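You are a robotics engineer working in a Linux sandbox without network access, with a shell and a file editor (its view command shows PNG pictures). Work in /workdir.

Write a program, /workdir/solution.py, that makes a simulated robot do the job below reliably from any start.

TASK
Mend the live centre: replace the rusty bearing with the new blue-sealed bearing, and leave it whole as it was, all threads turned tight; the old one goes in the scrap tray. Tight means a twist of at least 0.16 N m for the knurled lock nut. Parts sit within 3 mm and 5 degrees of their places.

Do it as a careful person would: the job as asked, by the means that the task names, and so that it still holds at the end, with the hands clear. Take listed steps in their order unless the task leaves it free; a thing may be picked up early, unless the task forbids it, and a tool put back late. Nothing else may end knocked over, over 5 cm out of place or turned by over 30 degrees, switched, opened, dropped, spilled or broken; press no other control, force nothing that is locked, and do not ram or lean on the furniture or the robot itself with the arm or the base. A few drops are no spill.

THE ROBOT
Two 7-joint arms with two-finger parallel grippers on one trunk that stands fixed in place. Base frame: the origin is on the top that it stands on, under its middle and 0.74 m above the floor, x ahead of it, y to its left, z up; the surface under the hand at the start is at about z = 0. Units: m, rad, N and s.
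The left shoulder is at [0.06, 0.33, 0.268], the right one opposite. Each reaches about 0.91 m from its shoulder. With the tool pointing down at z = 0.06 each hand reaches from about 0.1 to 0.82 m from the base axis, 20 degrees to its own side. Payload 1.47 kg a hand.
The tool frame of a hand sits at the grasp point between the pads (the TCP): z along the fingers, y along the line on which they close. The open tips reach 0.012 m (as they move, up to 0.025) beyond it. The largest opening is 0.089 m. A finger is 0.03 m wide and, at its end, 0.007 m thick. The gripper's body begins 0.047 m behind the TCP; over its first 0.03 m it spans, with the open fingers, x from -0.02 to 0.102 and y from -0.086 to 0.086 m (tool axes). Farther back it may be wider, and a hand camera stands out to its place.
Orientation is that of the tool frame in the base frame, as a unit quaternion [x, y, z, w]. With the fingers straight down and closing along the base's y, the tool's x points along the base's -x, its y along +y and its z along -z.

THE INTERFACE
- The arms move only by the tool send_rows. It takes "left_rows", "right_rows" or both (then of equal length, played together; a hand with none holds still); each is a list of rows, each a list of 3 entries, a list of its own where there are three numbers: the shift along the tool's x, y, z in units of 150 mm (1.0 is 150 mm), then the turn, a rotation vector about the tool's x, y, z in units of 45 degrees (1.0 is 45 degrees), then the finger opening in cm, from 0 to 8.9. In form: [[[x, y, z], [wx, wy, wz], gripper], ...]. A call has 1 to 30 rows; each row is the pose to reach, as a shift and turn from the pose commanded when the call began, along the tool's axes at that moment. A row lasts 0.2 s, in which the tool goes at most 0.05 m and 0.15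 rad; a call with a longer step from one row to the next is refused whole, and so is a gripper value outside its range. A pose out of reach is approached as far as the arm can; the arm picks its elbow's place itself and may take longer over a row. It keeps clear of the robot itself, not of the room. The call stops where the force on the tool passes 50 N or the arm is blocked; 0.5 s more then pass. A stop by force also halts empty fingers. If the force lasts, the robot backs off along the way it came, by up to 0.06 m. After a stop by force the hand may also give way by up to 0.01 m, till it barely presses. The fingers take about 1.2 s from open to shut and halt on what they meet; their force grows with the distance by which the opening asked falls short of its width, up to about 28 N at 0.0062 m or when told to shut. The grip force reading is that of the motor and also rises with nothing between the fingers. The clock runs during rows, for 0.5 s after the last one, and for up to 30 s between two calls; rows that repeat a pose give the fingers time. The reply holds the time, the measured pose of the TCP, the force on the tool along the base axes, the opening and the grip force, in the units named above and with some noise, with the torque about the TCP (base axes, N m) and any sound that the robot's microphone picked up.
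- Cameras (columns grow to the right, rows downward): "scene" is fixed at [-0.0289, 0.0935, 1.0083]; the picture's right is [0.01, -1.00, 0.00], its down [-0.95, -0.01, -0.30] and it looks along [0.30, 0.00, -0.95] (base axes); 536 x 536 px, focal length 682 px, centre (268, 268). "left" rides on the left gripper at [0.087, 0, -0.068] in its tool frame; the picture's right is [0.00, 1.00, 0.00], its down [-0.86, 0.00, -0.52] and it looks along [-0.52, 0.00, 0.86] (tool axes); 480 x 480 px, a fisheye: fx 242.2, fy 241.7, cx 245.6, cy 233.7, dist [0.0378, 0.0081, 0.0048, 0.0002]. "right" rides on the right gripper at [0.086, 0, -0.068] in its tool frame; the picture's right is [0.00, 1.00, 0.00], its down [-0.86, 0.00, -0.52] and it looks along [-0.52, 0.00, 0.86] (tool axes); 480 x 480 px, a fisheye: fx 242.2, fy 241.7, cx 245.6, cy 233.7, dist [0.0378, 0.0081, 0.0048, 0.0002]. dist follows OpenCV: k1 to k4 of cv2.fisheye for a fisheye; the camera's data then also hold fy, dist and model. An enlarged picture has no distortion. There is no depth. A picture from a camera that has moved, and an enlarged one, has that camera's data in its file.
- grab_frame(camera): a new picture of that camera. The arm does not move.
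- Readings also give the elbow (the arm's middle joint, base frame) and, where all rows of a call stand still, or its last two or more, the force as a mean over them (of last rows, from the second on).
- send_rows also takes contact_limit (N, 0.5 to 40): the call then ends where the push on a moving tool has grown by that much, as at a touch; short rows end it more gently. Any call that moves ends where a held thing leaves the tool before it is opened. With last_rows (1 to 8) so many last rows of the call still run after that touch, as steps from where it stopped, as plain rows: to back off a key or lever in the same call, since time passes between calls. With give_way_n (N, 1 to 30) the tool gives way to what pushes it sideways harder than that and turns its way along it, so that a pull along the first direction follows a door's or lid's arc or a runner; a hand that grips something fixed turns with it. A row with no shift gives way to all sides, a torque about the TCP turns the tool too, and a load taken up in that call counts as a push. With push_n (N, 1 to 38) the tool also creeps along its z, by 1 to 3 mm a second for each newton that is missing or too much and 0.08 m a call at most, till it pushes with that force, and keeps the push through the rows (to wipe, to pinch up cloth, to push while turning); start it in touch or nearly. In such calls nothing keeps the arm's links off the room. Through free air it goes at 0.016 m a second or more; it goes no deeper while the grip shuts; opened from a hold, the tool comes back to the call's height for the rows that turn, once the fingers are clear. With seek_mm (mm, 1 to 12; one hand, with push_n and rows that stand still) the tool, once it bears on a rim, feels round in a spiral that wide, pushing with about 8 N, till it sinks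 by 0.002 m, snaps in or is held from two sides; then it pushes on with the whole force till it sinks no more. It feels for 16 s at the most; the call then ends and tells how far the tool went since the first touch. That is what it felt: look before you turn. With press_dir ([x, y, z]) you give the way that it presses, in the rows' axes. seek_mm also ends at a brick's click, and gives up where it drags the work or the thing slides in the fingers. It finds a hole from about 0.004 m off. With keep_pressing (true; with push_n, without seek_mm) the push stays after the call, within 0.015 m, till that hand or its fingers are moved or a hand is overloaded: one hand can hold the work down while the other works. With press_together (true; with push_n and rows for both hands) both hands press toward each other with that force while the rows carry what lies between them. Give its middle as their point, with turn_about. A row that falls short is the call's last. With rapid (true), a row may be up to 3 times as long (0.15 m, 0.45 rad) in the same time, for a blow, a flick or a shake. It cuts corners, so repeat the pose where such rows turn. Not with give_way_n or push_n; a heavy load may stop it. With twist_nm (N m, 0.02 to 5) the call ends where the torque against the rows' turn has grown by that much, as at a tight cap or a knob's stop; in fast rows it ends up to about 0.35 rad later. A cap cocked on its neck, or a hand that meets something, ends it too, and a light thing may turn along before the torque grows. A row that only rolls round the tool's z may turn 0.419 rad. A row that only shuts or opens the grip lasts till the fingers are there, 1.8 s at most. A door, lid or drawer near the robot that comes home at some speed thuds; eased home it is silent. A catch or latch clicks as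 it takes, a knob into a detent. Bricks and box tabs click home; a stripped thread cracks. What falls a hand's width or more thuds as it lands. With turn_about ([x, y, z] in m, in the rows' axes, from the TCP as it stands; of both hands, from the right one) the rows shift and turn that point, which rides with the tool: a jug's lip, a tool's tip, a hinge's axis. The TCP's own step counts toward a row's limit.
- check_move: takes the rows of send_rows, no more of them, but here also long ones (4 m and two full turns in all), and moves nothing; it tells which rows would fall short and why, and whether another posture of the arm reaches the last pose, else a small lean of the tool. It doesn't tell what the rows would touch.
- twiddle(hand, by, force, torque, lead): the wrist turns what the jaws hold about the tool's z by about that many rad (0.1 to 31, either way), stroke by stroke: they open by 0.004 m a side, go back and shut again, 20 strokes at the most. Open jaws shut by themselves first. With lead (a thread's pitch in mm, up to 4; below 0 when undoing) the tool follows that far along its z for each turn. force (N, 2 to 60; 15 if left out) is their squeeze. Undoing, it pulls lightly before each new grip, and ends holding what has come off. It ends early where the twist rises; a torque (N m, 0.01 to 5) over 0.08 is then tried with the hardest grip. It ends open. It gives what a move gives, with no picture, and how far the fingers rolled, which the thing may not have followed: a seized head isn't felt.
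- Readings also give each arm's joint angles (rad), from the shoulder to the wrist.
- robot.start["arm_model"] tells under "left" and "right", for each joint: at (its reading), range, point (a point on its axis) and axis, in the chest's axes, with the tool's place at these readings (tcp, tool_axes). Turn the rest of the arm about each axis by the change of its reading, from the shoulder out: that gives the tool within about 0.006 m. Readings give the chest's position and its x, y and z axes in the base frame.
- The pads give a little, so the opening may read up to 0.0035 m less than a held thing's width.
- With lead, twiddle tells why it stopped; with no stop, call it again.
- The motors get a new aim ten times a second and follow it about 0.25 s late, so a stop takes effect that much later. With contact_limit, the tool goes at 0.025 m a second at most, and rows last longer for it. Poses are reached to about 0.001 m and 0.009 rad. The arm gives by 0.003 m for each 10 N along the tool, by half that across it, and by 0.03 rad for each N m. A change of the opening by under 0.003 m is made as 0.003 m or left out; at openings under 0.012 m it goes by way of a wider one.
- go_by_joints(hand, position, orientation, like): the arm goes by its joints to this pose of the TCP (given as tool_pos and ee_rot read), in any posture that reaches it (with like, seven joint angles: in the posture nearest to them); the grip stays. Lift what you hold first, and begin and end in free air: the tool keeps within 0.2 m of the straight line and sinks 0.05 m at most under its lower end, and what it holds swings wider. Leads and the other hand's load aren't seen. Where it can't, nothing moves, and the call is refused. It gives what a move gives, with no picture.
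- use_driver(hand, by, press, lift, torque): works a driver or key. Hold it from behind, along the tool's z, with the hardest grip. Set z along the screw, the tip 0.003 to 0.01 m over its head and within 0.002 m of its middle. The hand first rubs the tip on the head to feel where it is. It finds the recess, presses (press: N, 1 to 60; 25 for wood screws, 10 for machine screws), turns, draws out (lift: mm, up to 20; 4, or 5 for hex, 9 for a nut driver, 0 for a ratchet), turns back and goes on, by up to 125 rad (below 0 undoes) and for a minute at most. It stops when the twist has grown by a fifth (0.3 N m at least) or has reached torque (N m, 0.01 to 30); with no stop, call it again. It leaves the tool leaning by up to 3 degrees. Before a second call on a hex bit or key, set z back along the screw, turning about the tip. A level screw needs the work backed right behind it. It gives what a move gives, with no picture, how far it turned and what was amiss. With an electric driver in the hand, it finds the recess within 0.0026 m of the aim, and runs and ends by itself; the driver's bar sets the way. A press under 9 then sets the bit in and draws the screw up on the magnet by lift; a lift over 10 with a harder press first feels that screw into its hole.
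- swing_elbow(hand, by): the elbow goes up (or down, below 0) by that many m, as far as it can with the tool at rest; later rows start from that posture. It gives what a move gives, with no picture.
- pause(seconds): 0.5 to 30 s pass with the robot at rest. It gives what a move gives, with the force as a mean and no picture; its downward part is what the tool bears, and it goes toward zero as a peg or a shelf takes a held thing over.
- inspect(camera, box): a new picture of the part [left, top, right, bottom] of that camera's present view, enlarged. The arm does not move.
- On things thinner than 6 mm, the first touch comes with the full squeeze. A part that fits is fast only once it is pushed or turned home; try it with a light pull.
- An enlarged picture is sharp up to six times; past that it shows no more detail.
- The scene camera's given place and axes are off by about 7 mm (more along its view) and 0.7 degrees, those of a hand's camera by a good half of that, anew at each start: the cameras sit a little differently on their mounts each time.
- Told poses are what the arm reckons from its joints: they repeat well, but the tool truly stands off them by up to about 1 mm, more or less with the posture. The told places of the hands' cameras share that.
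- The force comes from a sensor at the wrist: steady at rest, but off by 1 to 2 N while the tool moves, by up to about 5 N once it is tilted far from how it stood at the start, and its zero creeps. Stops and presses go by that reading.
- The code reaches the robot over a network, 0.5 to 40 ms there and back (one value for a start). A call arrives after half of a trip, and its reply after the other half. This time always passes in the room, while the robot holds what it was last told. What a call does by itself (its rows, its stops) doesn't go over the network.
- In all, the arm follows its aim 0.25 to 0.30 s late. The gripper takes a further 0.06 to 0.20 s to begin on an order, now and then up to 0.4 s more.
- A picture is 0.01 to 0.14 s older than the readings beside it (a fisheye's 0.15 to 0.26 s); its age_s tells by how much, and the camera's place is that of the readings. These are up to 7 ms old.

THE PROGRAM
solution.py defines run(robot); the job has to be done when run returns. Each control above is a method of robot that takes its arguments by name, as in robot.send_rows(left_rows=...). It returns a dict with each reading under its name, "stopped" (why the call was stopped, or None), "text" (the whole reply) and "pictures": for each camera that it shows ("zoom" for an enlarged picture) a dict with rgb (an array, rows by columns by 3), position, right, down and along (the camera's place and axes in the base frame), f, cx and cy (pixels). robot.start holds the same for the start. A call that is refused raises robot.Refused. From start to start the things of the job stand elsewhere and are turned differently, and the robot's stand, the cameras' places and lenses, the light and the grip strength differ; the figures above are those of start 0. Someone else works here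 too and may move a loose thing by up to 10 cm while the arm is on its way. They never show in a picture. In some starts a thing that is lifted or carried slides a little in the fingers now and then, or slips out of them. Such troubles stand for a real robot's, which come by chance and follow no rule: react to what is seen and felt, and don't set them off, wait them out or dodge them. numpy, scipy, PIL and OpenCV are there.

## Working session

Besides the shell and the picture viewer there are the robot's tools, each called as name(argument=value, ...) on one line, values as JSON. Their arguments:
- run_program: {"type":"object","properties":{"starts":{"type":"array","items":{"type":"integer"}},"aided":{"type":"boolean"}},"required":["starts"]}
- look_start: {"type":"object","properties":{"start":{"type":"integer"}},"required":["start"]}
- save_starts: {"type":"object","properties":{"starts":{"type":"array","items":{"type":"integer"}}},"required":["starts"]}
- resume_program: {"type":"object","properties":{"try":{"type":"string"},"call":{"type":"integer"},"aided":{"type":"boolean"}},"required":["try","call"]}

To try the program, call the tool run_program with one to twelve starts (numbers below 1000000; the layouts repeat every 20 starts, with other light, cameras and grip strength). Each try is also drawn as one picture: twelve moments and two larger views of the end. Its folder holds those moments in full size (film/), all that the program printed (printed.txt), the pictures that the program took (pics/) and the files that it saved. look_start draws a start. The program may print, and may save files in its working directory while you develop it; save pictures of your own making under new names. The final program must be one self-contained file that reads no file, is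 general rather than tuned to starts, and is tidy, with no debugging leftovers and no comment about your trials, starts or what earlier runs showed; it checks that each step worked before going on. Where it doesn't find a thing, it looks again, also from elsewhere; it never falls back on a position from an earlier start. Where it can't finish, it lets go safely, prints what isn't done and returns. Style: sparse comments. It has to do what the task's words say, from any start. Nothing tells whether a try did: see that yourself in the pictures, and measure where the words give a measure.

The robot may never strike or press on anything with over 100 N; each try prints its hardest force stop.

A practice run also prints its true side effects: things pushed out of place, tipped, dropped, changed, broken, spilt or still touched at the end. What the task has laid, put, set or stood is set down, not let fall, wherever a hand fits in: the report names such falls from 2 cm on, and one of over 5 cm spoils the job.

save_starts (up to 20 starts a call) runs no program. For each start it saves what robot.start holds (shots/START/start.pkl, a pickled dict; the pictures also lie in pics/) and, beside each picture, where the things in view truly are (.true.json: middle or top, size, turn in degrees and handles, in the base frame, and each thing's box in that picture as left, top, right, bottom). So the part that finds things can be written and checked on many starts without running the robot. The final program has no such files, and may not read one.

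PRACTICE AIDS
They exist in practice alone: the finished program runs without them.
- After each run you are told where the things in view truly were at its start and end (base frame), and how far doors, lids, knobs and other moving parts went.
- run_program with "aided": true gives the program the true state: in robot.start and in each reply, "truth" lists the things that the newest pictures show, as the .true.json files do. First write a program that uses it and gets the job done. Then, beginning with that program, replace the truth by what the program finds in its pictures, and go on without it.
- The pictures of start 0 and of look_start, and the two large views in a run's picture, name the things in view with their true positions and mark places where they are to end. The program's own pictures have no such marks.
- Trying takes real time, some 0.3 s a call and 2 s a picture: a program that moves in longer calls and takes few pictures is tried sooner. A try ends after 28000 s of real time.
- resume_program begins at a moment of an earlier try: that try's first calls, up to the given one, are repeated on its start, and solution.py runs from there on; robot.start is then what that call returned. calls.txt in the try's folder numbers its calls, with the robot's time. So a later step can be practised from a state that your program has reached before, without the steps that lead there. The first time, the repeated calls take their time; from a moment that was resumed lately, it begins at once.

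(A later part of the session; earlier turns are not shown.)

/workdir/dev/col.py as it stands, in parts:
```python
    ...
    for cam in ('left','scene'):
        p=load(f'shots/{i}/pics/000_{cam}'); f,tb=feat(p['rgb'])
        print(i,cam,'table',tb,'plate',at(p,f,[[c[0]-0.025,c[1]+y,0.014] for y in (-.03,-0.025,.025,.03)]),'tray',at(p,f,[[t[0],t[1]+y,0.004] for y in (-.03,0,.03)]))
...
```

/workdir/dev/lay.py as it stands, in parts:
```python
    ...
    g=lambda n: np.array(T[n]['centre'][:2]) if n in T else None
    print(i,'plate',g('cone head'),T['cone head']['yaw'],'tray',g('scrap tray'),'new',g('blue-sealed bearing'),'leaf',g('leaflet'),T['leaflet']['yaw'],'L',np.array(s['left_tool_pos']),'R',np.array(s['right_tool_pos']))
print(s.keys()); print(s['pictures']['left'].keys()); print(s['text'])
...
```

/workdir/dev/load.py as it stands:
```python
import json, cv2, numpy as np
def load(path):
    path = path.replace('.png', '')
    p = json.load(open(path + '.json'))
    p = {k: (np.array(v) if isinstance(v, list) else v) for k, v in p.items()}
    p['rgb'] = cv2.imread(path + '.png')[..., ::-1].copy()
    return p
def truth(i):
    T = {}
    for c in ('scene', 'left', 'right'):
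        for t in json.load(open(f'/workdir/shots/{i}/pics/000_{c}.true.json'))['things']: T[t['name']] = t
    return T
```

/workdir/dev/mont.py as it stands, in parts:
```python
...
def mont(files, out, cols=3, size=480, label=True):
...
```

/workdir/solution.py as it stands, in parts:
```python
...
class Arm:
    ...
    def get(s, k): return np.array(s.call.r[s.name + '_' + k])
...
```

```bash
cd /workdir; cat > dev/p1.py <<'E'
"""Mend the live centre: strip the spindle, swap the rusty bearing for the blue one and build it up again."""
from dataclasses import dataclass

import cv2
import numpy as np
from scipy.ndimage import distance_transform_edt, map_coordinates
from scipy.optimize import least_squares
from scipy.spatial.transform import Rotation

UP = np.array([0.0, 0.0, 1.0])
DOWN = np.diag([-1.0, 1.0, -1.0])


def unit(v):
    return v / (np.linalg.norm(v, axis=-1, keepdims=True) + 1e-12)


def dot(a, b):
    return (a * b).sum(-1)


def turn(vector):
    return Rotation.from_rotvec(vector).as_matrix()


def rz(angle):
    return turn(np.multiply.outer(angle, UP))


def ry(angle):
    return turn(np.multiply.outer(angle, [0.0, 1.0, 0.0]))


def ring(radius, z=0.0, count=12, span=np.pi):
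    angles = (np.arange(count) + 0.5) / count * 2 * span - span
    return np.stack([radius * np.cos(angles), radius * np.sin(angles), np.full(count, z)], 1)


def lattice(*axes):
    return np.stack(np.meshgrid(*axes, indexing='ij'), -1)


# ---------------------------------------------------------------- seeing

# Each colour is a measure of red, blue and lightness against the green bench, with the span over which it sets in.
COLOURS = {
    'bench': (lambda r, b, v: -np.hypot(r, b) + np.minimum(v + 1.5, 0), -0.15, -0.09),
    'plate': (lambda r, b, v: b - r, 0.2, 0.33),
    'blue': (lambda r, b, v: b - r, 0.4, 0.7),
    'red': (lambda r, b, v: r + np.minimum(b, 0), 0.45, 0.7),
    'brass': (lambda r, b, v: -b, 0.2, 0.45),
    'rust': (lambda r, b, v: np.minimum(r - b, 0.95 - r + b), 0.12, 0.25),
    'grey': (lambda r, b, v: r + b, 0.08, 0.22),
    'dark': (lambda r, b, v: -v, 0.5, 0.85),
}


class View:
    """A picture, with its camera's place corrected by a shift and a turn in the axes of the tool."""

    def __init__(self, picture, tool=np.eye(3), mount=np.zeros(6), bench=None):
        logs = np.log(cv2.GaussianBlur(picture['rgb'].astype(np.float32), (0, 0), 0.7) + 8)
        tint = np.dstack([logs[..., 0] - logs[..., 1], logs[..., 2] - logs[..., 1], logs[..., 1]])
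        if bench is None:
            green = (tint[..., 0] < -0.08) & (tint[..., 0] + tint[..., 1] < -0.2) & (tint[..., 1] < -0.03)
            green &= tint[..., 2] > 3.5
            bench = np.median(tint[green], 0) if green.sum() > 300 else np.array([-0.17, -0.17, 4.9])
        self.picture, self.tool, self.bench = picture, tool, bench
        self.tint = np.moveaxis(tint - bench, -1, 0)
        self.layers = {}
        self.remount(mount)

    def remount(self, mount):
        self.eye = np.array(self.picture['position']) + self.tool @ mount[:3]
        self.axes = turn(self.tool @ mount[3:]) @ np.array([self.picture[k] for k in ('right', 'down', 'along')]).T

    def project(self, points):
        x, y, z = np.moveaxis((points - self.eye) @ self.axes, -1, 0)
        lens = self.picture
        if lens.get('model') == 'fisheye':
            off = np.hypot(x, y) + 1e-12
            angle = np.minimum(np.arctan2(off, z), 1.6)
            scale = angle * np.polyval([*lens['dist'][::-1], 1], angle ** 2) / off
        else:
            scale = 1 / np.maximum(z, 1e-4)
        return np.stack([lens['cx'] + lens['f'] * scale * x, lens['cy'] + lens.get('fy', lens['f']) * scale * y], -1)

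    def measure(self, colour, points):
        if colour not in self.layers:
            self.layers[colour] = COLOURS[colour][0](*self.tint)
        column, row = np.moveaxis(self.project(points) - 0.5, -1, 0)
        return map_coordinates(self.layers[colour], [row, column], order=1, cval=np.nan)

    def shows(self, colours, points):
        """How surely, from 0 to 1, the points appear in one of the colours."""
        sure = 0.0
        for colour in colours.split():
            _, low, high = COLOURS[colour]
            sure = np.fmax(sure, (self.measure(colour, points) - low) / (high - low))
        return np.minimum(sure, 1)


def scan(view, centres, frames, probes, ground):
    """Finds the pose at which a thing's probe points show their colours and its outskirts show the ground."""
    inside, outskirts = probes
    index, hits = np.arange(len(centres)), np.zeros(len(centres))
    order = np.random.default_rng(0).permutation(len(inside))
    for count, (point, colour) in enumerate([inside[k] for k in order], 1):
        hits += view.shows(colour, centres[index] + frames[index] @ point)
        keep = hits > 0.55 * count - 1.5
        index, hits = index[keep], hits[keep]
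        if not len(index):
            return 0.0, None, None
    around = view.shows(ground, outskirts(centres[index], frames[index], view.eye)).mean(-1)
    score = hits / len(inside) * around
    best = np.argmax(score)
    close = (score > score[best] - 0.03) & (np.linalg.norm(centres[index] - centres[index[best]], axis=1) < 0.02)
    return score[best], centres[index[close]].mean(0), frames[index[best]]


def fit(model, start, spread, reaches):
    """Moves a model's edges onto those in its views. Returns its parameters and the share of edges that match."""
    x, share = np.array(start, float), 0.0
    for reach in reaches:
        steps = np.linspace(-reach, reach, 41)
        marks = []
        for view, points, outward, along, colour, seen in model(x):
            across = unit(np.cross(unit(points - view.eye), along))
            across *= np.sign(dot(across, outward))[:, None]
            values = view.measure(colour, points[:, None] + steps[:, None] * across[:, None])
            falls = np.nan_to_num(values[:, :-4] - values[:, 4:])
            pick = np.argmax(falls * np.exp(-0.5 * (steps[2:-2] / reach) ** 2), 1)
            strength = falls[np.arange(len(pick)), pick] / (COLOURS[colour][2] - COLOURS[colour][1])
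            rays = unit(points + steps[2:-2][pick, None] * across - view.eye) @ view.axes
            marks.append((rays, seen * np.clip(4 * strength - 0.2, 0, 1), seen & np.isfinite(values[:, 20])))

        def misses(x):
            return np.concatenate([dot(points - view.eye, unit(np.cross(rays @ view.axes.T, along)))
                                   for (view, points, _, along, _, _), (rays, _, _) in zip(model(x), marks)])

        weights = np.concatenate([mark[1] for mark in marks])
        scale = reach / 6
        x = least_squares(lambda x: np.concatenate([misses(x) * weights / scale, (x - start) / spread]), x,
                          loss='cauchy', x_scale=spread, max_nfev=12).x
        share = (weights * (abs(misses(x)) < reach / 2)).sum() / max(sum(mark[2].sum() for mark in marks), 1)
    return x, share
E
cat > dev/t2.py <<'E'
import sys; sys.path.insert(0,'dev')
from load import *; from mont import mont
from p1 import *
ims=[]
for f in ['shots/0/pics/000_left','shots/1/pics/000_left','shots/7/pics/000_left','shots/8/pics/000_left','shots/8/pics/000_scene','shots/14/pics/000_right','shots/14/pics/000_scene','runs/005_start12/pics/004_right','runs/005_start7/pics/032_left','runs/004_start3/pics/14759_left','runs/005_start12/pics/030_zoom','shots/17/pics/000_right']:
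    try: v=View(load(f))
    except Exception as e: print(e); continue
    out=np.zeros(v.tint.shape[1:]+(3,))+0.5
    for c,col in [('grey',(1,1,1)),('dark',(0,0,0)),('bench',(0,0.6,0)),('rust',(0.1,0.3,0.6)),('plate',(0.6,0.3,0)),('blue',(1,1,0)),('red',(0,0,1)),('brass',(0,1,1))]:
        fn,lo,hi=COLOURS[c]; a=np.clip((fn(*v.tint)-lo)/(hi-lo),0,1)[...,None]; out=out*(1-a)+a*np.array(col)
    ims.append((out*255).astype(np.uint8))
mont(ims,'pics/m1.png',4,400)
E
ls runs/004_start3/pics | grep -v json | tr '\n' ' '; python3 dev/t2.py
```

```text
089_left.png 092_left.png 095_left.png 096_zoom.png 102_left.png 103_zoom.png 106_left.png 107_zoom.png 111_left.png 112_zoom.png 115_left.png 116_zoom.png 122_left.png 123_zoom.png 127_left.png 128_zoom.png 131_left.png 132_zoom.png 135_left.png 136_zoom.png 14736_left.png 14737_zoom.png 14740_left.png 14741_zoom.png 14744_left.png 14745_zoom.png 14748_left.png 14749_zoom.png 14755_left.png 14756_zoom.png 14759_left.png 14760_zoom.png 14762_left.png 14763_zoom.png 
```

View /workdir/pics/m1.png

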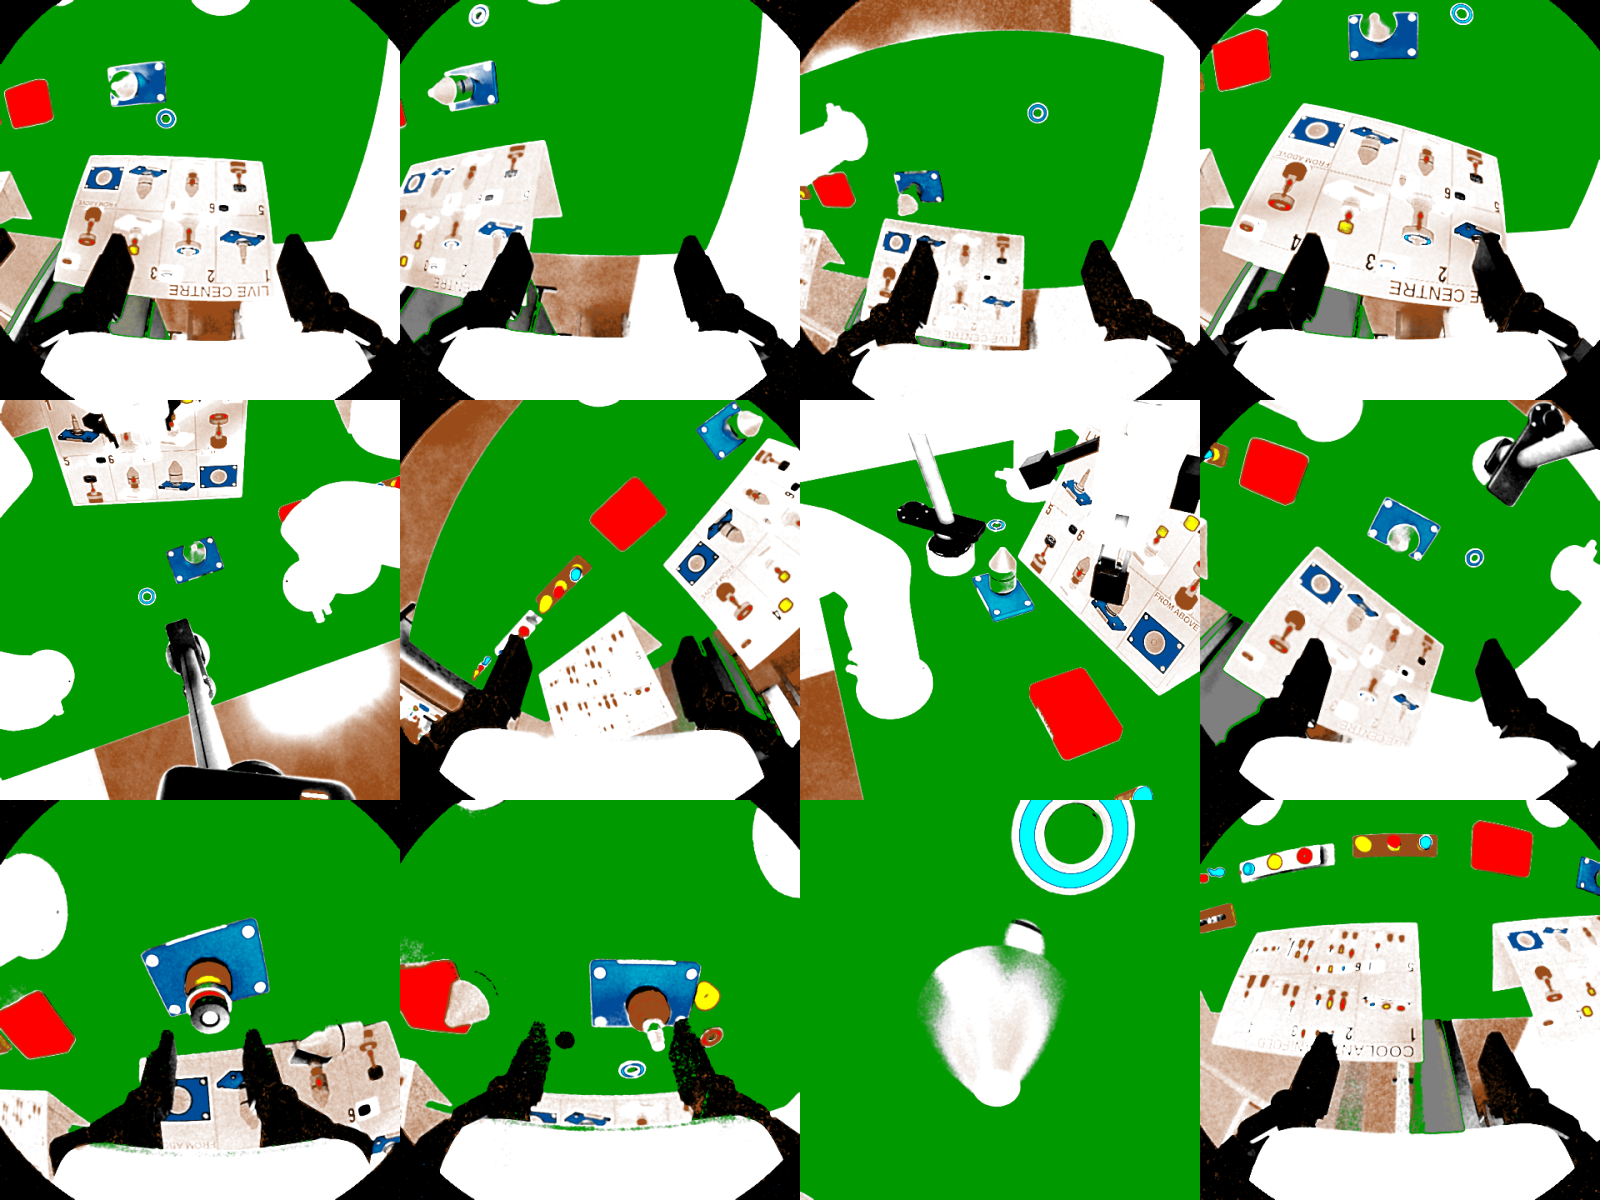

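```bash
cd /workdir; cat > dev/t3.py <<'E'
import sys; sys.path.insert(0,'dev')
from load import *; from mont import mont
from p1 import *
import time
np.set_printoptions(precision=2, suppress=True, linewidth=200)
def tool_of(p):
    A=np.array([p['right'],p['down'],p['along']]).T
    C=np.array([[0,1,0],[-0.8565,0,-0.5161],[-0.5161,0,0.8565]]).T
    u,s,vt=np.linalg.svd(A@C.T); return u@vt
def circles(view, base, frame, edges, n=48):
    out=[]
    for radius,z,colour,side,arc in edges:
        radial=ring(1,0,n)@frame.T
        points=base+radius*radial+z*frame[:,2]
        seen=arc*dot(radial,unit(view.eye-points))>(0.08 if arc else -1)
        out.append((view,points,side*radial,np.cross(frame[:,2],radial),colour,seen))
    return out
def box(view, base, yaw, size, colour, n=16):
    out=[]
    t=np.linspace(-0.88,0.88,n)[:,None]
    for k in range(4):
        F=rz(yaw+k*np.pi/2); a,b=(size[0]/2,size[1]/2) if k%2==0 else (size[1]/2,size[0]/2)
        P=base+a*F[:,0]+b*t*F[:,1]
        near=dot(view.eye-P,F[:,0])>0
        out.append((view,P+size[2]*UP*~near[:,None],np.tile(F[:,0],(n,1)),np.tile(F[:,1],(n,1)),colour,np.ones(n,bool)))
    return out
def draw(model,x):
    ims={}
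    for view,P,o,a,c,seen in model(x):
        if id(view) not in ims: ims[id(view)]=cv2.resize(view.picture['rgb'][...,::-1],None,fx=2,fy=2,interpolation=cv2.INTER_CUBIC)
        for u in view.project(P)[seen]: cv2.circle(ims[id(view)],(int(round((u[0]*2-0.5)*8)),int(round((u[1]*2-0.5)*8))),10,(0,0,255),-1,cv2.LINE_AA,3)
    return list(ims.values())
if __name__=='__main__':
  for run,c,names in [('runs/005_start12/pics/',[0.21,-0.09,0],['005','008','012','016']),('runs/005_start7/pics/',[0.21,0.51,0],['005','008','014'])]:
    views=[View(load(run+n+'_zoom'),tool_of(load(run+n+'_zoom'))) for n in names]
    def model(x):
        out=[]
        base=np.array([x[6],x[7],0])
        for v in views:
            v.remount(x[:6])
            out+=box(v,base,x[8],x[9:12],'plate')
            out+=circles(v,base,np.eye(3),[(0.026,x[12],'grey',1,1),(0.026,x[13],'dark',-1,1),(0.026,x[14],'dark',1,1),(x[15],0.121,'grey',1,-1)])
        return out
    x0=np.array([0,0,0,0,0,0,c[0]+0.002,c[1]-0.002,1.57,0.11,0.08,0.014,0.081,0.067,0.063,0.005])
    t=time.time()
    x,share=fit(model,x0,np.array([0.004]*3+[0.008]*3+[0.02,0.02,0.2]+[0.01]*7),(0.012,0.008,0.005,0.003,0.0015,0.0015))
    print(run,'mount',x[:3]*1000,np.degrees(x[3:6]),'err',(x[6:8]-c[:2])*1000,np.degrees(x[8]),'dims',x[9:]*1000,share,time.time()-t)
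    mont(draw(model,x),'pics/m%s.png'%('1' if '12' in run else '2'),2,800)
E
python3 dev/t3.py
```

```text
runs/005_start12/pics/ mount [ 0.51 -0.32  1.71] [-0.28  0.69 -0.02] err [ 0.24 -0.17] 89.77763847382627 dims [120.    82.99  12.84  85.6   67.14  62.02   5.95] 0.7709629571259912 1.5903282165527344
runs/005_start7/pics/ mount [ 2.67 -3.03  3.81] [-0.09 -0.11  0.07] err [ 1.77 -0.26] 90.59848923527849 dims [119.45  82.83  14.03  86.03  68.06  62.94   6.08] 0.7550200653076172 1.1901593208312988
```

View /workdir/pics/m1.png

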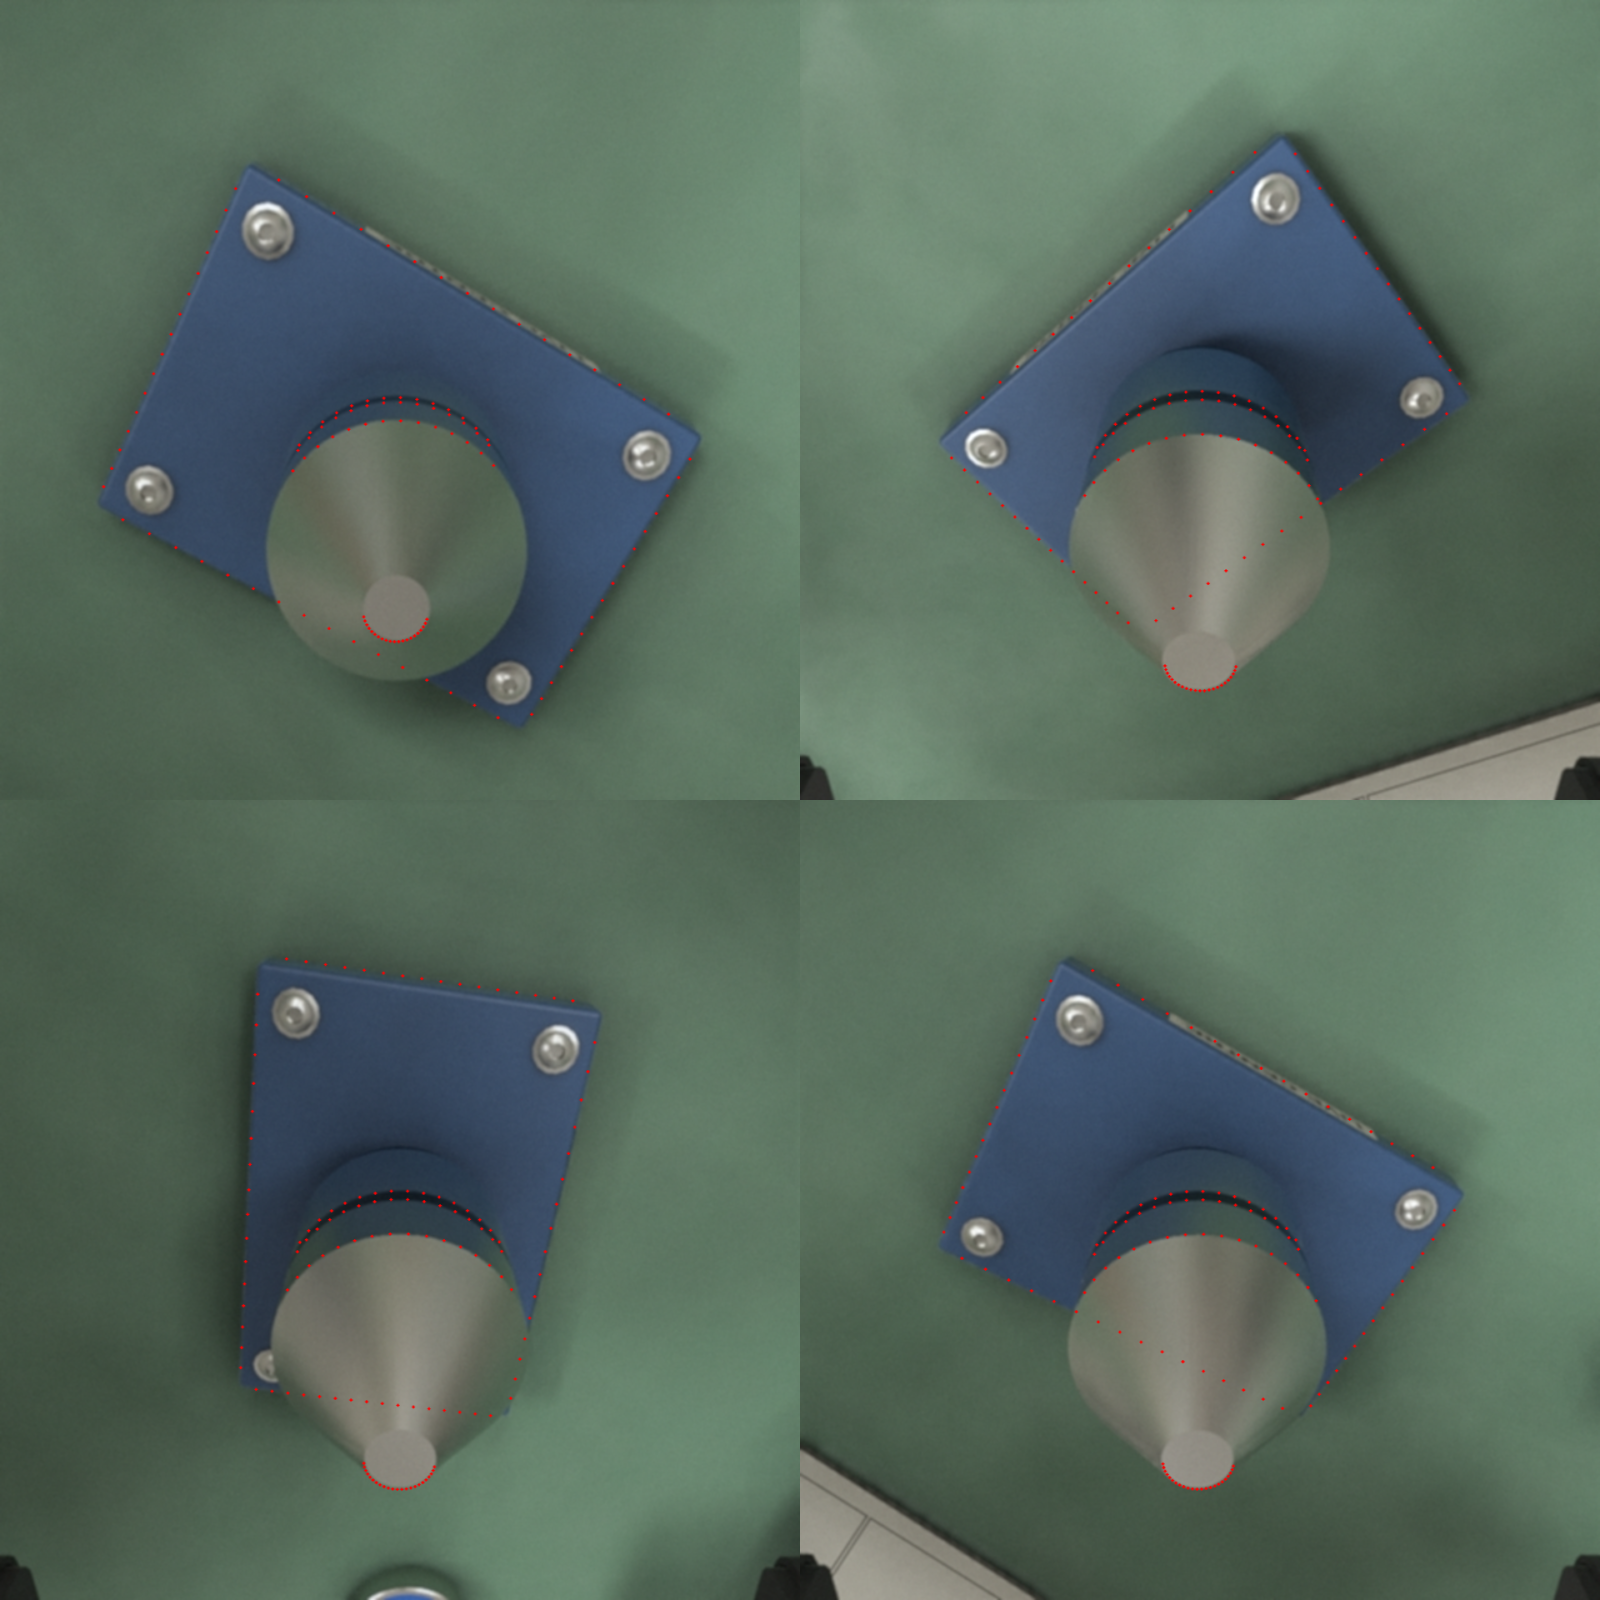

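```bash
cd /workdir; cat > dev/p2.py <<'E'


# ---------------------------------------------------------------- the things of the job

SPINDLE_TOP = 0.0885
PITCH = 0.00175


@dataclass(eq=False)
class Box:
    name: str
    size: tuple
    colour: str
    probes: list
    base: np.ndarray = None
    frame: np.ndarray = None

    def outskirts(self, bases, frames, eye):
        rim = ring(1, count=20)
        rim = rim / abs(rim).max(1, keepdims=True) * (np.array(self.size) / 2 + 0.016)
        points = bases[:, None] + rim @ frames.transpose(0, 2, 1)
        return points + self.size[2] * UP * (dot(points - bases[:, None], eye - points) < 0)[..., None]

    def edges(self, view, base, frame):
        side = np.repeat(frame @ rz(np.arange(4) * np.pi / 2), 16, 0)
        half = np.repeat([self.size[:2], self.size[1::-1]] * 2, 16, 0) / 2
        outward, along = side[:, :, 0], side[:, :, 1]
        points = base + half[:, :1] * outward + half[:, 1:] * np.tile(np.linspace(-0.88, 0.88, 16), 4)[:, None] * along
        points += self.size[2] * UP * (dot(view.eye - points, outward) < 0)[:, None]
        return [(view, points, outward, along, self.colour, np.ones(len(points), bool))]

    def solid(self):
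        return self.base + self.size[2] / 2 * UP, self.frame, np.array(self.size) / 2, 0.0


@dataclass(eq=False)
class Part:
    """A round part. Its circles are (radius, height, colour, colour inside or outside, near or far arc or all)."""
    name: str
    radius: float
    height: float
    seat: float
    hold: float
    circles: list
    probes: list
    base: np.ndarray = None
    frame: np.ndarray = None

    def middle(self):
        return self.base + self.height / 2 * self.frame[:, 2]

    def outskirts(self, bases, frames, eye):
        middles = bases + self.height / 2 * frames[:, :, 2]
        sight = unit(middles - eye)
        side = unit(np.cross(sight, [1.0, 0.0, 0.0]))
        halo = ring(np.hypot(self.radius, self.height / 2) + 0.006, count=16)
        return middles[:, None] + halo[:, :1] * side[:, None] + halo[:, 1:2] * np.cross(sight, side)[:, None]

    def edges(self, view, base, frame):
        radial = ring(1, count=48) @ frame.T
        found = []
        for radius, height, colour, side, arc in self.circles:
            points = base + radius * radial + height * frame[:, 2]
            seen = arc * dot(radial, unit(view.eye - points)) > (0.08 if arc else -1)
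            found.append((view, points, side * radial, np.cross(frame[:, 2], radial), colour, seen))
        return found

    def solid(self):
        return self.middle(), self.frame, np.array([0, 0, self.height / 2]), self.radius


def dots(colour, points):
    return [(point, colour) for point in np.reshape(points, (-1, 3))]


def bearing(name, radius, height, seat, colour, inner, outer):
    circles = [(outer, height - 0.0003, colour, 1, 0), (inner, height - 0.0003, colour, -1, 0)]
    probes = dots(colour, ring((inner + outer) / 2, height, 14)) + dots('bench grey dark', ring(inner / 2, height, 4))
    return Part(name, radius, height, seat, 0.0275, circles, probes)


def sleeve(name, radius, height, seat, hold, colour, bore, more=()):
    circles = [(radius, height - 0.0005, colour, 1, -1), (radius, 0.0005, colour, 1, 1),
               (bore, height - 0.0005, colour, -1, 1), (bore, 0.0005, colour, -1, -1), *more]
    wall = max((radius + bore) / 2, radius - 0.003)
    return Part(name, radius, height, seat, hold, circles,
                dots(colour, [ring(wall, height - 0.001, 9), ring(wall, 0.002, 9)]))


def make_things():
    slab = lattice([-0.053, -0.038, 0.038, 0.053], [-0.018, 0.0, 0.018], [0.014])
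    slab = [*slab.reshape(-1, 3), *lattice([-0.03, -0.012, 0.012, 0.03], [-0.035, 0.035], [0.014]).reshape(-1, 3)]
    plate = Box('plate', (0.12, 0.083, 0.014), 'plate', dots('plate', slab))
    tray = Box('scrap tray', (0.13, 0.1, 0.028), 'red',
               dots('red', lattice([-0.058, -0.03, 0, 0.03, 0.058], [-0.043, -0.015, 0.015, 0.043], [0.027])))
    cone = Part('cone head', 0.026, 0.089, 0.032, 0.05,
                [(0.026, 0.054, 'grey', 1, 1), (0.026, 0.036, 'dark', -1, 1), (0.026, 0.031, 'dark', 1, 1),
                 (0.006, 0.089, 'grey', 1, -1)],
                dots('grey', [ring(0.004, 0.089, 6), ring(0.011, 0.075, 6), ring(0.02, 0.06, 6, 1.0)])
                + dots('dark', ring(0.026, 0.0335, 8, 1.0)))
    nut = sleeve('lock nut', 0.0148, 0.013, 0.077, 0.0275, 'dark', 0.006,
                 [(0.0146, 0.013, 'grey', 1, 1), (0.0065, 0.013, 'grey', -1, -1)])
    red = bearing('red bearing', 0.0175, 0.011, 0.066, 'red', 0.01, 0.0153)
    spacer = sleeve('spacer', 0.015, 0.018, 0.048, 0.029, 'brass', 0.0103)
    rusty = sleeve('rusty bearing', 0.021, 0.012, 0.036, 0.0275, 'rust', 0.01)
    blue = bearing('blue bearing', 0.021, 0.012, 0.036, 'blue', 0.0125, 0.0183)
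    return plate, tray, cone, nut, red, spacer, rusty, blue
E
cat > dev/t4.py <<'E'
import sys,time; sys.path.insert(0,'dev')
from load import *; from mont import mont
exec(open('dev/p1.py').read()+open('dev/p2.py').read())
np.set_printoptions(precision=1, suppress=True, linewidth=200)
plate,tray,cone,nut,red,spacer,rusty,blue=make_things()
def search(view,thing,centre,reach):
    step=0.008 if isinstance(thing,Box) else 0.0025
    o=np.arange(-reach,reach,step)
    bases=lattice(centre[0]+o,centre[1]+o,[0.]).reshape(-1,3)
    if isinstance(thing,Box):
        yaws=np.arange(18)*np.pi/18
        frames=np.tile(rz(yaws),(len(bases),1,1)); bases=np.repeat(bases,18,0)
    else:
        d=view.eye-bases; frames=rz(np.arctan2(d[:,1],d[:,0]))
    return scan(view,bases,frames,(thing.probes,thing.outskirts),'bench')
for i in range(20):
    T=truth(i); c=np.array(T['cone head']['centre']); 
    for th,n in ((plate,'cone head'),(tray,'scrap tray'),(blue,'blue-sealed bearing')):
        out=[]; t0=time.time()
        for cam in ('left','right','scene'):
            v=View(load(f'shots/{i}/pics/000_{cam}'))
            s,b,F=search(v,th,[0.25,0] if th is plate else c,0.8 if th is plate else 0.5)
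            if b is None: out.append('%-30s'%'-'); continue
            tr=np.array(T[n]['centre'][:2]) if n in T else np.array([.21,.21])
            out.append('%-30s'%('%.2f %s %d'%(s,(b[:2]-tr)*1000,np.degrees(np.arctan2(F[1,0],F[0,0])))))
        print(i,'%-12s'%th.name,*out,'%.1fs'%(time.time()-t0))
E
python3 dev/t4.py
```

```text
0 plate        0.62 [-2.  0.] 89              0.68 [ 0.7 -2.7] 89            0.90 [22.  0.] 89              1.0s
0 scrap tray   1.00 [-4.  8.] 89              1.00 [4. 0.] 89                1.00 [16. -4.] 89              0.4s
0 blue bearing 0.50 [-3.  1.] 130             0.53 [ 2.  -1.5] -100          0.99 [19.5 -1.5] -162          0.2s
1 plate        -                              0.56 [-6.  0.] 89              0.84 [-2. 12.] 89              1.0s
1 scrap tray   -                              0.75 [-4. -8.] 89              1.00 [-8.  8.] 89              0.4s
1 blue bearing -                              0.22 [ 123. -536.] 70          0.78 [-3.2 11.5] -118          0.2s
2 plate        0.69 [-8.  2.] 89              -                              -                              0.8s
2 scrap tray   0.69 [-4.  8.] 89              0.32 [35.3  7.3] 89            0.93 [ 9.3 -5.3] 89            0.4s
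2 blue bearing -                              -                              0.19 [ 102.5 -596. ] 176       0.2s
3 plate        0.61 [-2.  4.] 89              0.67 [6. 0.] 89                0.85 [14. -4.] 89              0.9s
3 scrap tray   1.00 [-4. 16.] 89              0.75 [4. 4.] 89                1.00 [ 4. -4.] 89              0.3s
3 blue bearing -                              0.69 [0.5 0.8] -96             0.85 [14.3 -8. ] -170          0.2s
4 plate        0.42 [-10.   0.] 89            0.63 [-2.  0.] 89              0.81 [ 3.3 -5.3] 89            0.8s
4 scrap tray   -                              0.63 [4. 4.] 89                1.00 [ 0. -4.] 89              0.3s
4 blue bearing -                              0.26 [  59.7 -541.6] 67        0.70 [3.  0.5] -138            0.2s
5 plate        0.53 [ 0. -2.] 89              0.69 [-5.3  3.3] 89            0.90 [  0. -10.] 89            0.8s
5 scrap tray   1.00 [4. 0.] 89                1.00 [-8. -4.] 89              0.98 [-4. -8.] 89              0.3s
5 blue bearing -                              0.18 [  99.3 -692.5] 78        -                              0.2s
6 plate        0.52 [0. 2.] 89                0.70 [0.  1.2] 80              0.88 [0. 2.] 89                0.9s
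6 scrap tray   0.44 [ 4.  69.3] 80            1.00 [-4.  4.] 89              1.00 [-4.  4.] 89              0.3s
6 blue bearing 0.75 [-2.5  0. ] -127          0.21 [ -99.2 -702.1] 76        0.85 [2.5 5. ] -153            0.2s
7 plate        0.71 [8. 2.] 89                0.56 [ 0. -6.] 89              -                              0.8s
7 scrap tray   0.69 [12.  4.] 89              1.00 [0. 0.] 89                1.00 [-6.7 -5.3] 89            0.3s
7 blue bearing -                              -                              -                              0.2s
8 plate        0.80 [ 0. -6.] 89              0.27 [  0. -14.] 89            0.90 [ 8. -6.] 89              0.8s
8 scrap tray   0.90 [4. 0.] 89                0.75 [ 4. -8.] 89              -                              0.3s
8 blue bearing 0.65 [ 2.  -4.2] -35           -                              0.66 [ 7.  -5.5] -162          0.2s
9 plate        0.80 [-4. 10.] 89              0.49 [  0. -14.] 89            0.84 [ 16. -14.] 89            0.8s
9 scrap tray   1.00 [0. 8.] 89                1.00 [ 4. -8.] 89              -                              0.3s
9 blue bearing 0.21 [ 182.4 -688.5] 83        0.19 [ 182.  -250.2] -86       -                              0.2s
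10 plate        0.65 [ 0. -6.] 89              0.59 [-8. -2.] 89              0.72 [ 4. 10.] 89              0.8s
10 scrap tray   0.71 [2. 0.] 89                1.00 [-4.  0.] 89              -                              0.3s
10 blue bearing -                              -                              -                              0.2s
11 plate        -                              0.73 [ 6.  -1.3] 100           0.63 [ -7.3 -53.3] 109         0.8s
11 scrap tray   -                              1.00 [ 4. -4.] 89              0.95 [ -4. -20.] 89            0.3s
11 blue bearing -                              0.13 [ -37. -712.] 95          0.25 [ -20.3 -632. ] -97       0.2s
12 plate        0.89 [0. 2.] 89                0.56 [  8. -10.] 80            0.80 [-8. -6.] 89              0.8s
12 scrap tray   1.00 [ 4. 16.] 89              1.00 [8. 0.] 89                -                              0.3s
12 blue bearing -                              -                              -                              0.2s
13 plate        0.63 [14.  4.] 89              0.59 [-4.  6.] 89              0.85 [ -2.  -10.7] 89          0.7s
13 scrap tray   1.00 [12. 16.] 89              0.63 [4. 0.] 80                1.00 [ -4. -12.] 89            0.3s
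13 blue bearing -                              0.65 [-5.   0.5] -56           0.93 [ -2.5 -12. ] -176        0.2s
14 plate        -                              0.62 [13. -7.] 140             0.65 [1.8 1. ] 160             0.8s
14 scrap tray   0.98 [ 7. 24.] 130             0.94 [4.3 0. ] 130             1.00 [-3.7  2.7] 130           0.3s
14 blue bearing 0.30 [ 440.6 -554.1] 103       0.21 [ 113.3 -240.5] -58       0.32 [ 111.2 -243.8] -66       0.2s
15 plate        0.70 [-8.  6.] 89              0.38 [ -4. -70.] 89            0.60 [  2.7 -11.3] 89          0.8s
15 scrap tray   0.83 [-4.  8.] 89              0.95 [-4. -4.] 89              0.34 [-4. 24.] 89              0.4s
15 blue bearing -                              0.19 [ 128.8 -269. ] -75       0.99 [ 2.5 -6.5] 151           0.2s
16 plate        -                              0.69 [6. 0.] 89                0.85 [ -2. -12.] 89            0.8s
16 scrap tray   0.40 [20. 68.] 0               0.80 [ 4. -8.] 89              1.00 [  0. -12.] 89            0.3s
16 blue bearing -                              0.23 [ -94.5 -635.8] 69        0.67 [  0.5 -10.7] -142        0.2s
17 plate        0.72 [ 0. -6.] 89              0.35 [  8. -14.] 50            0.03 [ 230.9 -159.1] 29        0.8s
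17 scrap tray   0.85 [ 4. -8.] 89              1.00 [ 4. -4.] 89              0.97 [-20.    2.7] 100         0.3s
17 blue bearing 0.70 [ 1.  -2.5] 134           -                              0.49 [ 192.  -580.5] -133      0.2s
18 plate        0.47 [-6.  0.] 89              0.78 [-2.  0.] 89              0.90 [14.  8.] 89              0.7s
18 scrap tray   -                              1.00 [-8.  0.] 89              1.00 [17.3  5.3] 89            0.3s
18 blue bearing -                              0.14 [  26.5 -738. ] 94        0.16 [  65.  -725.8] 123       0.2s
19 plate        0.66 [2.7 2. ] 89              0.55 [ 8. -6.] 89              -                              0.8s
19 scrap tray   0.74 [6.7 0. ] 89              1.00 [4. 0.] 89                1.00 [-4. -8.] 89              0.3s
19 blue bearing -                              -                              0.19 [  34.  -721.5] 175       0.2s
```

```bash
cd /workdir; cat > dev/t5.py <<'E'
import sys,time; sys.path.insert(0,'dev')
from load import *; from mont import mont
exec(open('dev/p1.py').read()+open('dev/p2.py').read())
np.set_printoptions(precision=2, suppress=True, linewidth=200)
ims=[]
for i in range(20):
    T=truth(i); c=np.array(T['blue-sealed bearing']['centre'])
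    for cam in ('left','right','scene'):
        v=View(load(f'shots/{i}/pics/000_{cam}'))
        u=v.project(c).astype(int); n=v.picture['rgb'].shape[0]
        if not(25<u[0]<n-25 and 25<u[1]<n-25): continue
        if not any(t['name']=='blue-sealed bearing' for t in json.load(open(f'shots/{i}/pics/000_{cam}.true.json'))['things']): continue
        crop=v.picture['rgb'][u[1]-25:u[1]+25,u[0]-25:u[0]+25,::-1]
        br=(v.tint[1]-v.tint[0])[u[1]-25:u[1]+25,u[0]-25:u[0]+25]
        a=cv2.resize(crop,None,fx=3,fy=3,interpolation=cv2.INTER_NEAREST); cv2.putText(a,'%d%s %.2f'%(i,cam[0],br.max()),(2,12),0,0.45,(0,255,255))
        ims+= [a, cv2.resize(cv2.applyColorMap(np.clip(br*300,0,255).astype(np.uint8),cv2.COLORMAP_JET),None,fx=3,fy=3,interpolation=cv2.INTER_NEAREST)]
mont(ims,'pics/m1.png',10,150)
E
python3 dev/t5.py
```

```text
(no output)
```

View /workdir/pics/m1.png

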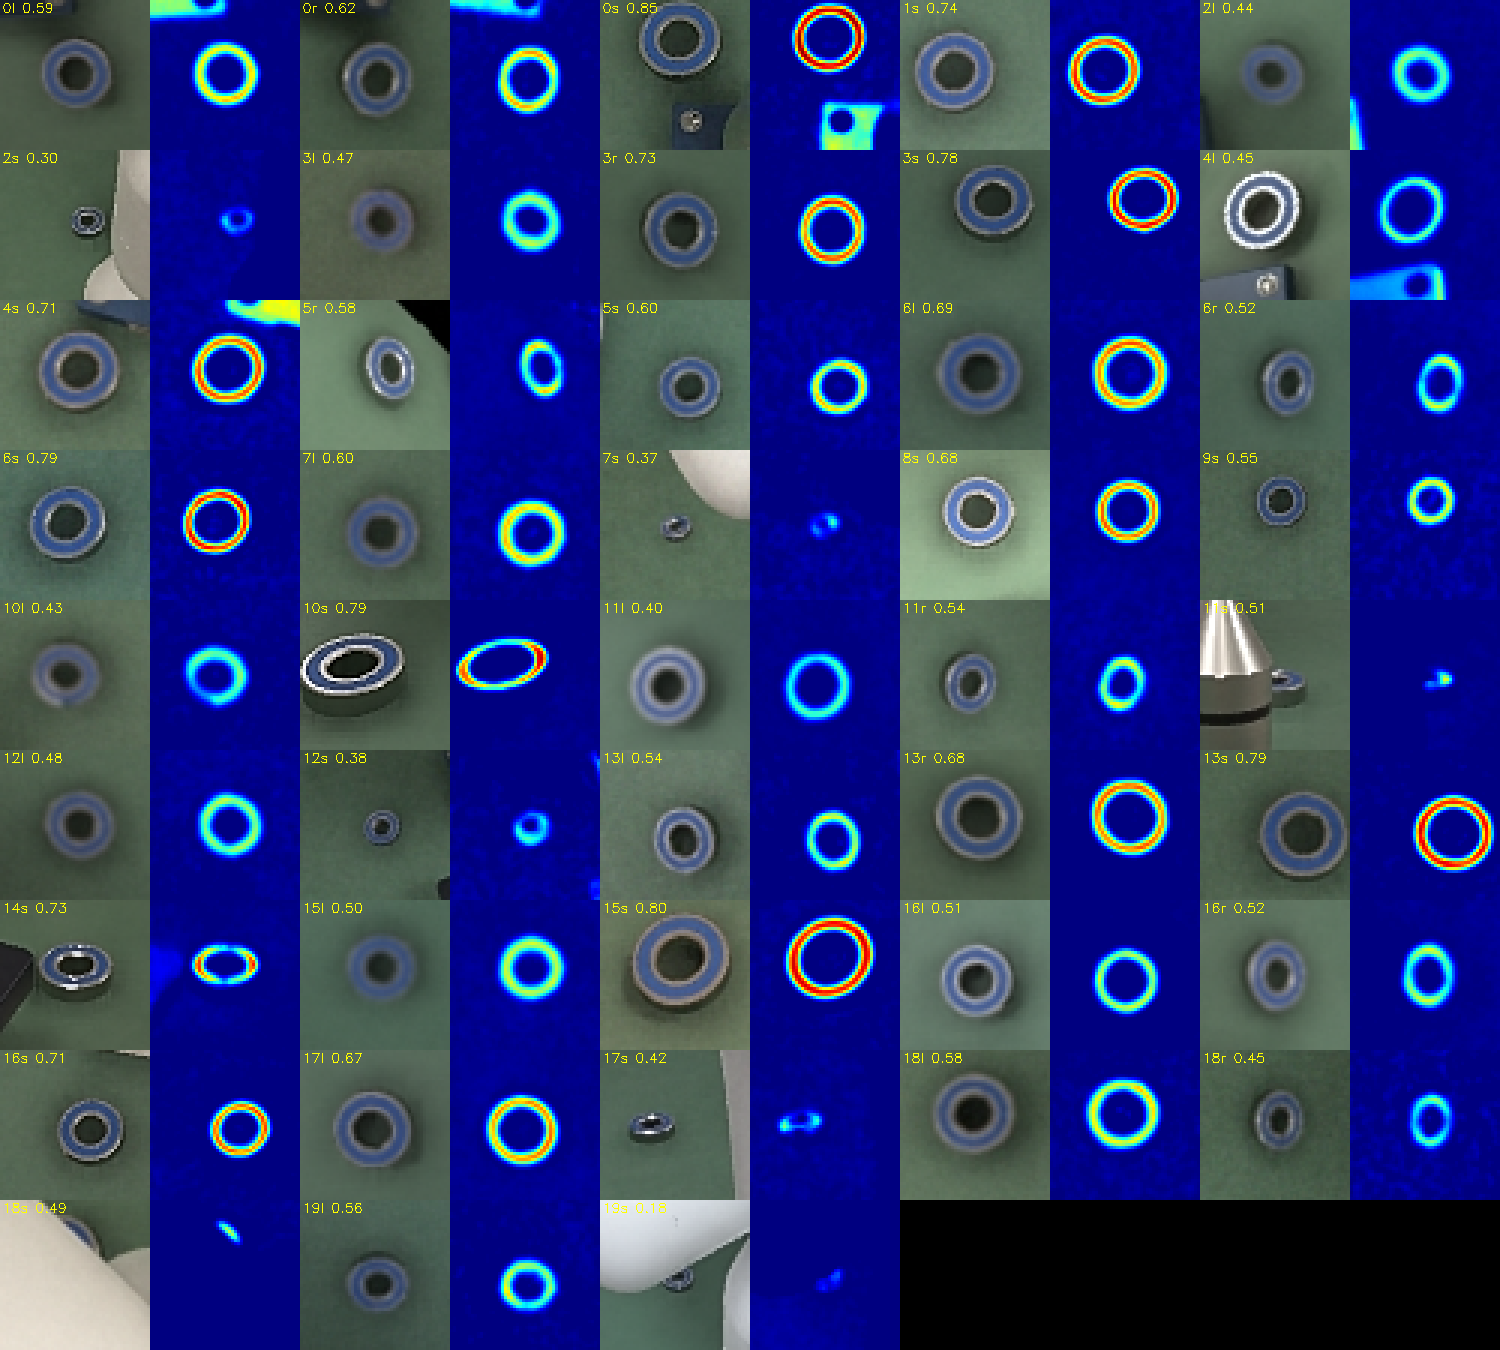

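```bash
cd /workdir; python3 - <<'E'
s=open('dev/p1.py').read()
s=s.replace("""    'plate': (lambda r, b, v: b - r, 0.2, 0.33),
    'blue': (lambda r, b, v: b - r, 0.4, 0.7),
    'red': (lambda r, b, v: r + np.minimum(b, 0), 0.45, 0.7),
""","""    'blue': (lambda r, b, v: b - r, 0.1, 0.28),
    'not-blue': (lambda r, b, v: r - b, -0.28, -0.1),
    'red': (lambda r, b, v: r + np.minimum(b, 0), 0.35, 0.55),
    'not-red': (lambda r, b, v: -r, -0.55, -0.35),
""")
open('dev/p1.py','w').write(s)
s=open('dev/p2.py').read()
s=s.replace("dots('bench grey dark', ring(inner / 2, height, 4))","dots('not-' + colour, ring(inner / 2, height, 4))")
s=s.replace("(0.12, 0.083, 0.014), 'plate', dots('plate', slab))","(0.12, 0.083, 0.014), 'blue', dots('blue', slab))")
open('dev/p2.py','w').write(s)
E
python3 dev/t4.py | grep -v scrap
```

```text
0 plate        0.73 [-2.  0.] 89              0.70 [-2.  0.] 89              0.90 [22.  0.] 89              0.9s
0 blue bearing 1.00 [-2.   0.5] 130           1.00 [ 1.5 -0.5] -100          1.00 [19.1 -1.9] -162          0.2s
1 plate        0.56 [-2.  4.] 89              0.61 [-2.  0.] 89              0.85 [-5.2 12.8] 89            0.8s
1 blue bearing 0.83 [3.  5.3] 56              0.48 [155.5   7.8] -60         1.00 [-3.2 10.3] -118          0.2s
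2 plate        0.73 [-8.  2.] 89              -                              -                              0.8s
2 blue bearing 1.00 [-3.  -2.5] 145           -                              0.59 [12.5 -3.5] -116          0.3s
3 plate        0.70 [-2.  4.] 89              0.69 [6. 0.] 89                0.89 [14.  0.] 89              0.9s
3 blue bearing 1.00 [-5.7  5.8] 131           1.00 [1.8 0.8] -96             1.00 [14.5 -8.5] -171          0.2s
4 plate        0.56 [-7.7 -5.7] 89            0.63 [-2. -2.] 89              0.82 [ 3.3 -5.3] 89            0.8s
4 blue bearing 0.91 [-9.5 -4.5] 57            0.49 [93.8  1.3] -68           1.00 [ 1.8 -0.7] -138          0.2s
5 plate        0.72 [ 0. -2.] 89              0.74 [-4. -2.] 80              0.92 [  0. -10.] 89            0.8s
5 blue bearing 0.44 [ 137. -153.] 54          0.99 [-8.2  8.8] -66           1.00 [ -1. -13.] -108          0.2s
6 plate        0.65 [0. 2.] 89                0.71 [0.  1.2] 59              0.90 [0. 2.] 89                0.9s
6 blue bearing 1.00 [-2.9  0.4] -124          0.99 [2.5 7.5] -92             1.00 [2. 4.] -153              0.3s
7 plate        0.73 [8. 2.] 89                0.57 [  1.3 -14. ] 40          -                              0.9s
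7 blue bearing 1.00 [2.4 1.9] -130            0.50 [ 142.8 -336.8] -83       0.53 [-4.2  0.3] -101          0.3s
8 plate        0.82 [ 5.3 -3.3] 89            0.28 [ -8. -62.] 50            0.90 [ 8. -6.] 89              0.9s
8 blue bearing 1.00 [ 2. -3.] -36             0.50 [  70.8 -190.5] -78       1.00 [ 8.3 -4.2] -162          0.3s
9 plate        0.80 [-5.3 12.7] 89            0.49 [ -1.3 -19.3] 80          0.84 [ 20. -14.] 89            0.8s
9 blue bearing 0.44 [ 207.5 -233. ] -66       0.51 [ 154.5 -249. ] -83       1.00 [ 17.  -10.8] -155        0.3s
10 plate        0.69 [-5.3 -3.3] 89            0.60 [-8. -2.] 89              0.78 [ 4. 10.] 89              0.9s
10 blue bearing 0.96 [-4.  -6.5] 164           0.50 [  64.3 -218.2] -90       1.00 [6.8 7.7] 158             0.3s
11 plate        0.51 [ 7.6 -1.6] 89            0.82 [6. 0.] 89                0.69 [ -6. -48.] 109           0.9s
11 blue bearing 1.00 [ 5.5 -3.2] 79            1.00 [ 5.5 -7.6] -103          0.54 [ -21.4 -274.5] -94       0.3s
12 plate        0.93 [0. 2.] 89                0.58 [  9. -12.] 80            0.81 [-8. -6.] 89              0.9s
12 blue bearing 1.00 [0.3 1.3] -62             0.52 [   3.2 -209.2] -75       0.83 [-6.  -3.7] -162          0.2s
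13 plate        0.78 [10.  0.] 89              0.60 [-2.  8.] 89              0.89 [-2. -8.] 100             0.8s
13 blue bearing 1.00 [8.8 5.5] 103             1.00 [-3.7  1.8] -56           1.00 [ -2. -13.] -176          0.3s
14 plate        -                              0.64 [13. -7.] 140             0.67 [1. 1.] 160               0.9s
14 blue bearing 0.31 [ 440.8 -560.2] 103       0.50 [ 118.3 -253. ] -58       0.94 [-0.5  3.3] -66           0.2s
15 plate        0.72 [-8.  6.] 89              0.38 [ -2.7 -67.3] 89          0.61 [  2.7 -11.3] 89          0.9s
15 blue bearing 1.00 [-5.   2.8] -179          0.51 [ 102.5 -266.5] -73       1.00 [ 2.5 -6.5] 151           0.2s
16 plate        0.55 [6. 4.] 89                0.74 [6. 0.] 89                0.86 [  0. -10.] 89            0.8s
16 blue bearing 1.00 [1.8 0.5] 98              1.00 [-0.7 -3.2] -84           1.00 [  0.  -10.5] -142        0.2s
17 plate        0.72 [ 0. -2.] 89              0.41 [  8. -38.] 0             0.18 [-32. -14.] 100           0.9s
17 blue bearing 1.00 [ 1.  -2.5] 133           0.50 [ 141.  -203.7] -75       0.67 [-19.6  11.9] -104        0.2s
18 plate        0.61 [-4.7 -5.3] 89            0.81 [-2.  0.] 89              0.90 [14.  8.] 89              0.8s
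18 blue bearing 1.00 [-6.2 -0.7] 53            0.95 [-4.2 -0.3] -89           0.52 [  71.3 -187. ] -157      0.3s
19 plate        0.73 [0. 2.] 89                0.56 [ 12. -14.] 89            -                              0.8s
19 blue bearing 1.00 [4. 1.] -175              0.49 [  43.2 -286.5] -91       0.18 [  34. -724.] 175         0.2s
```

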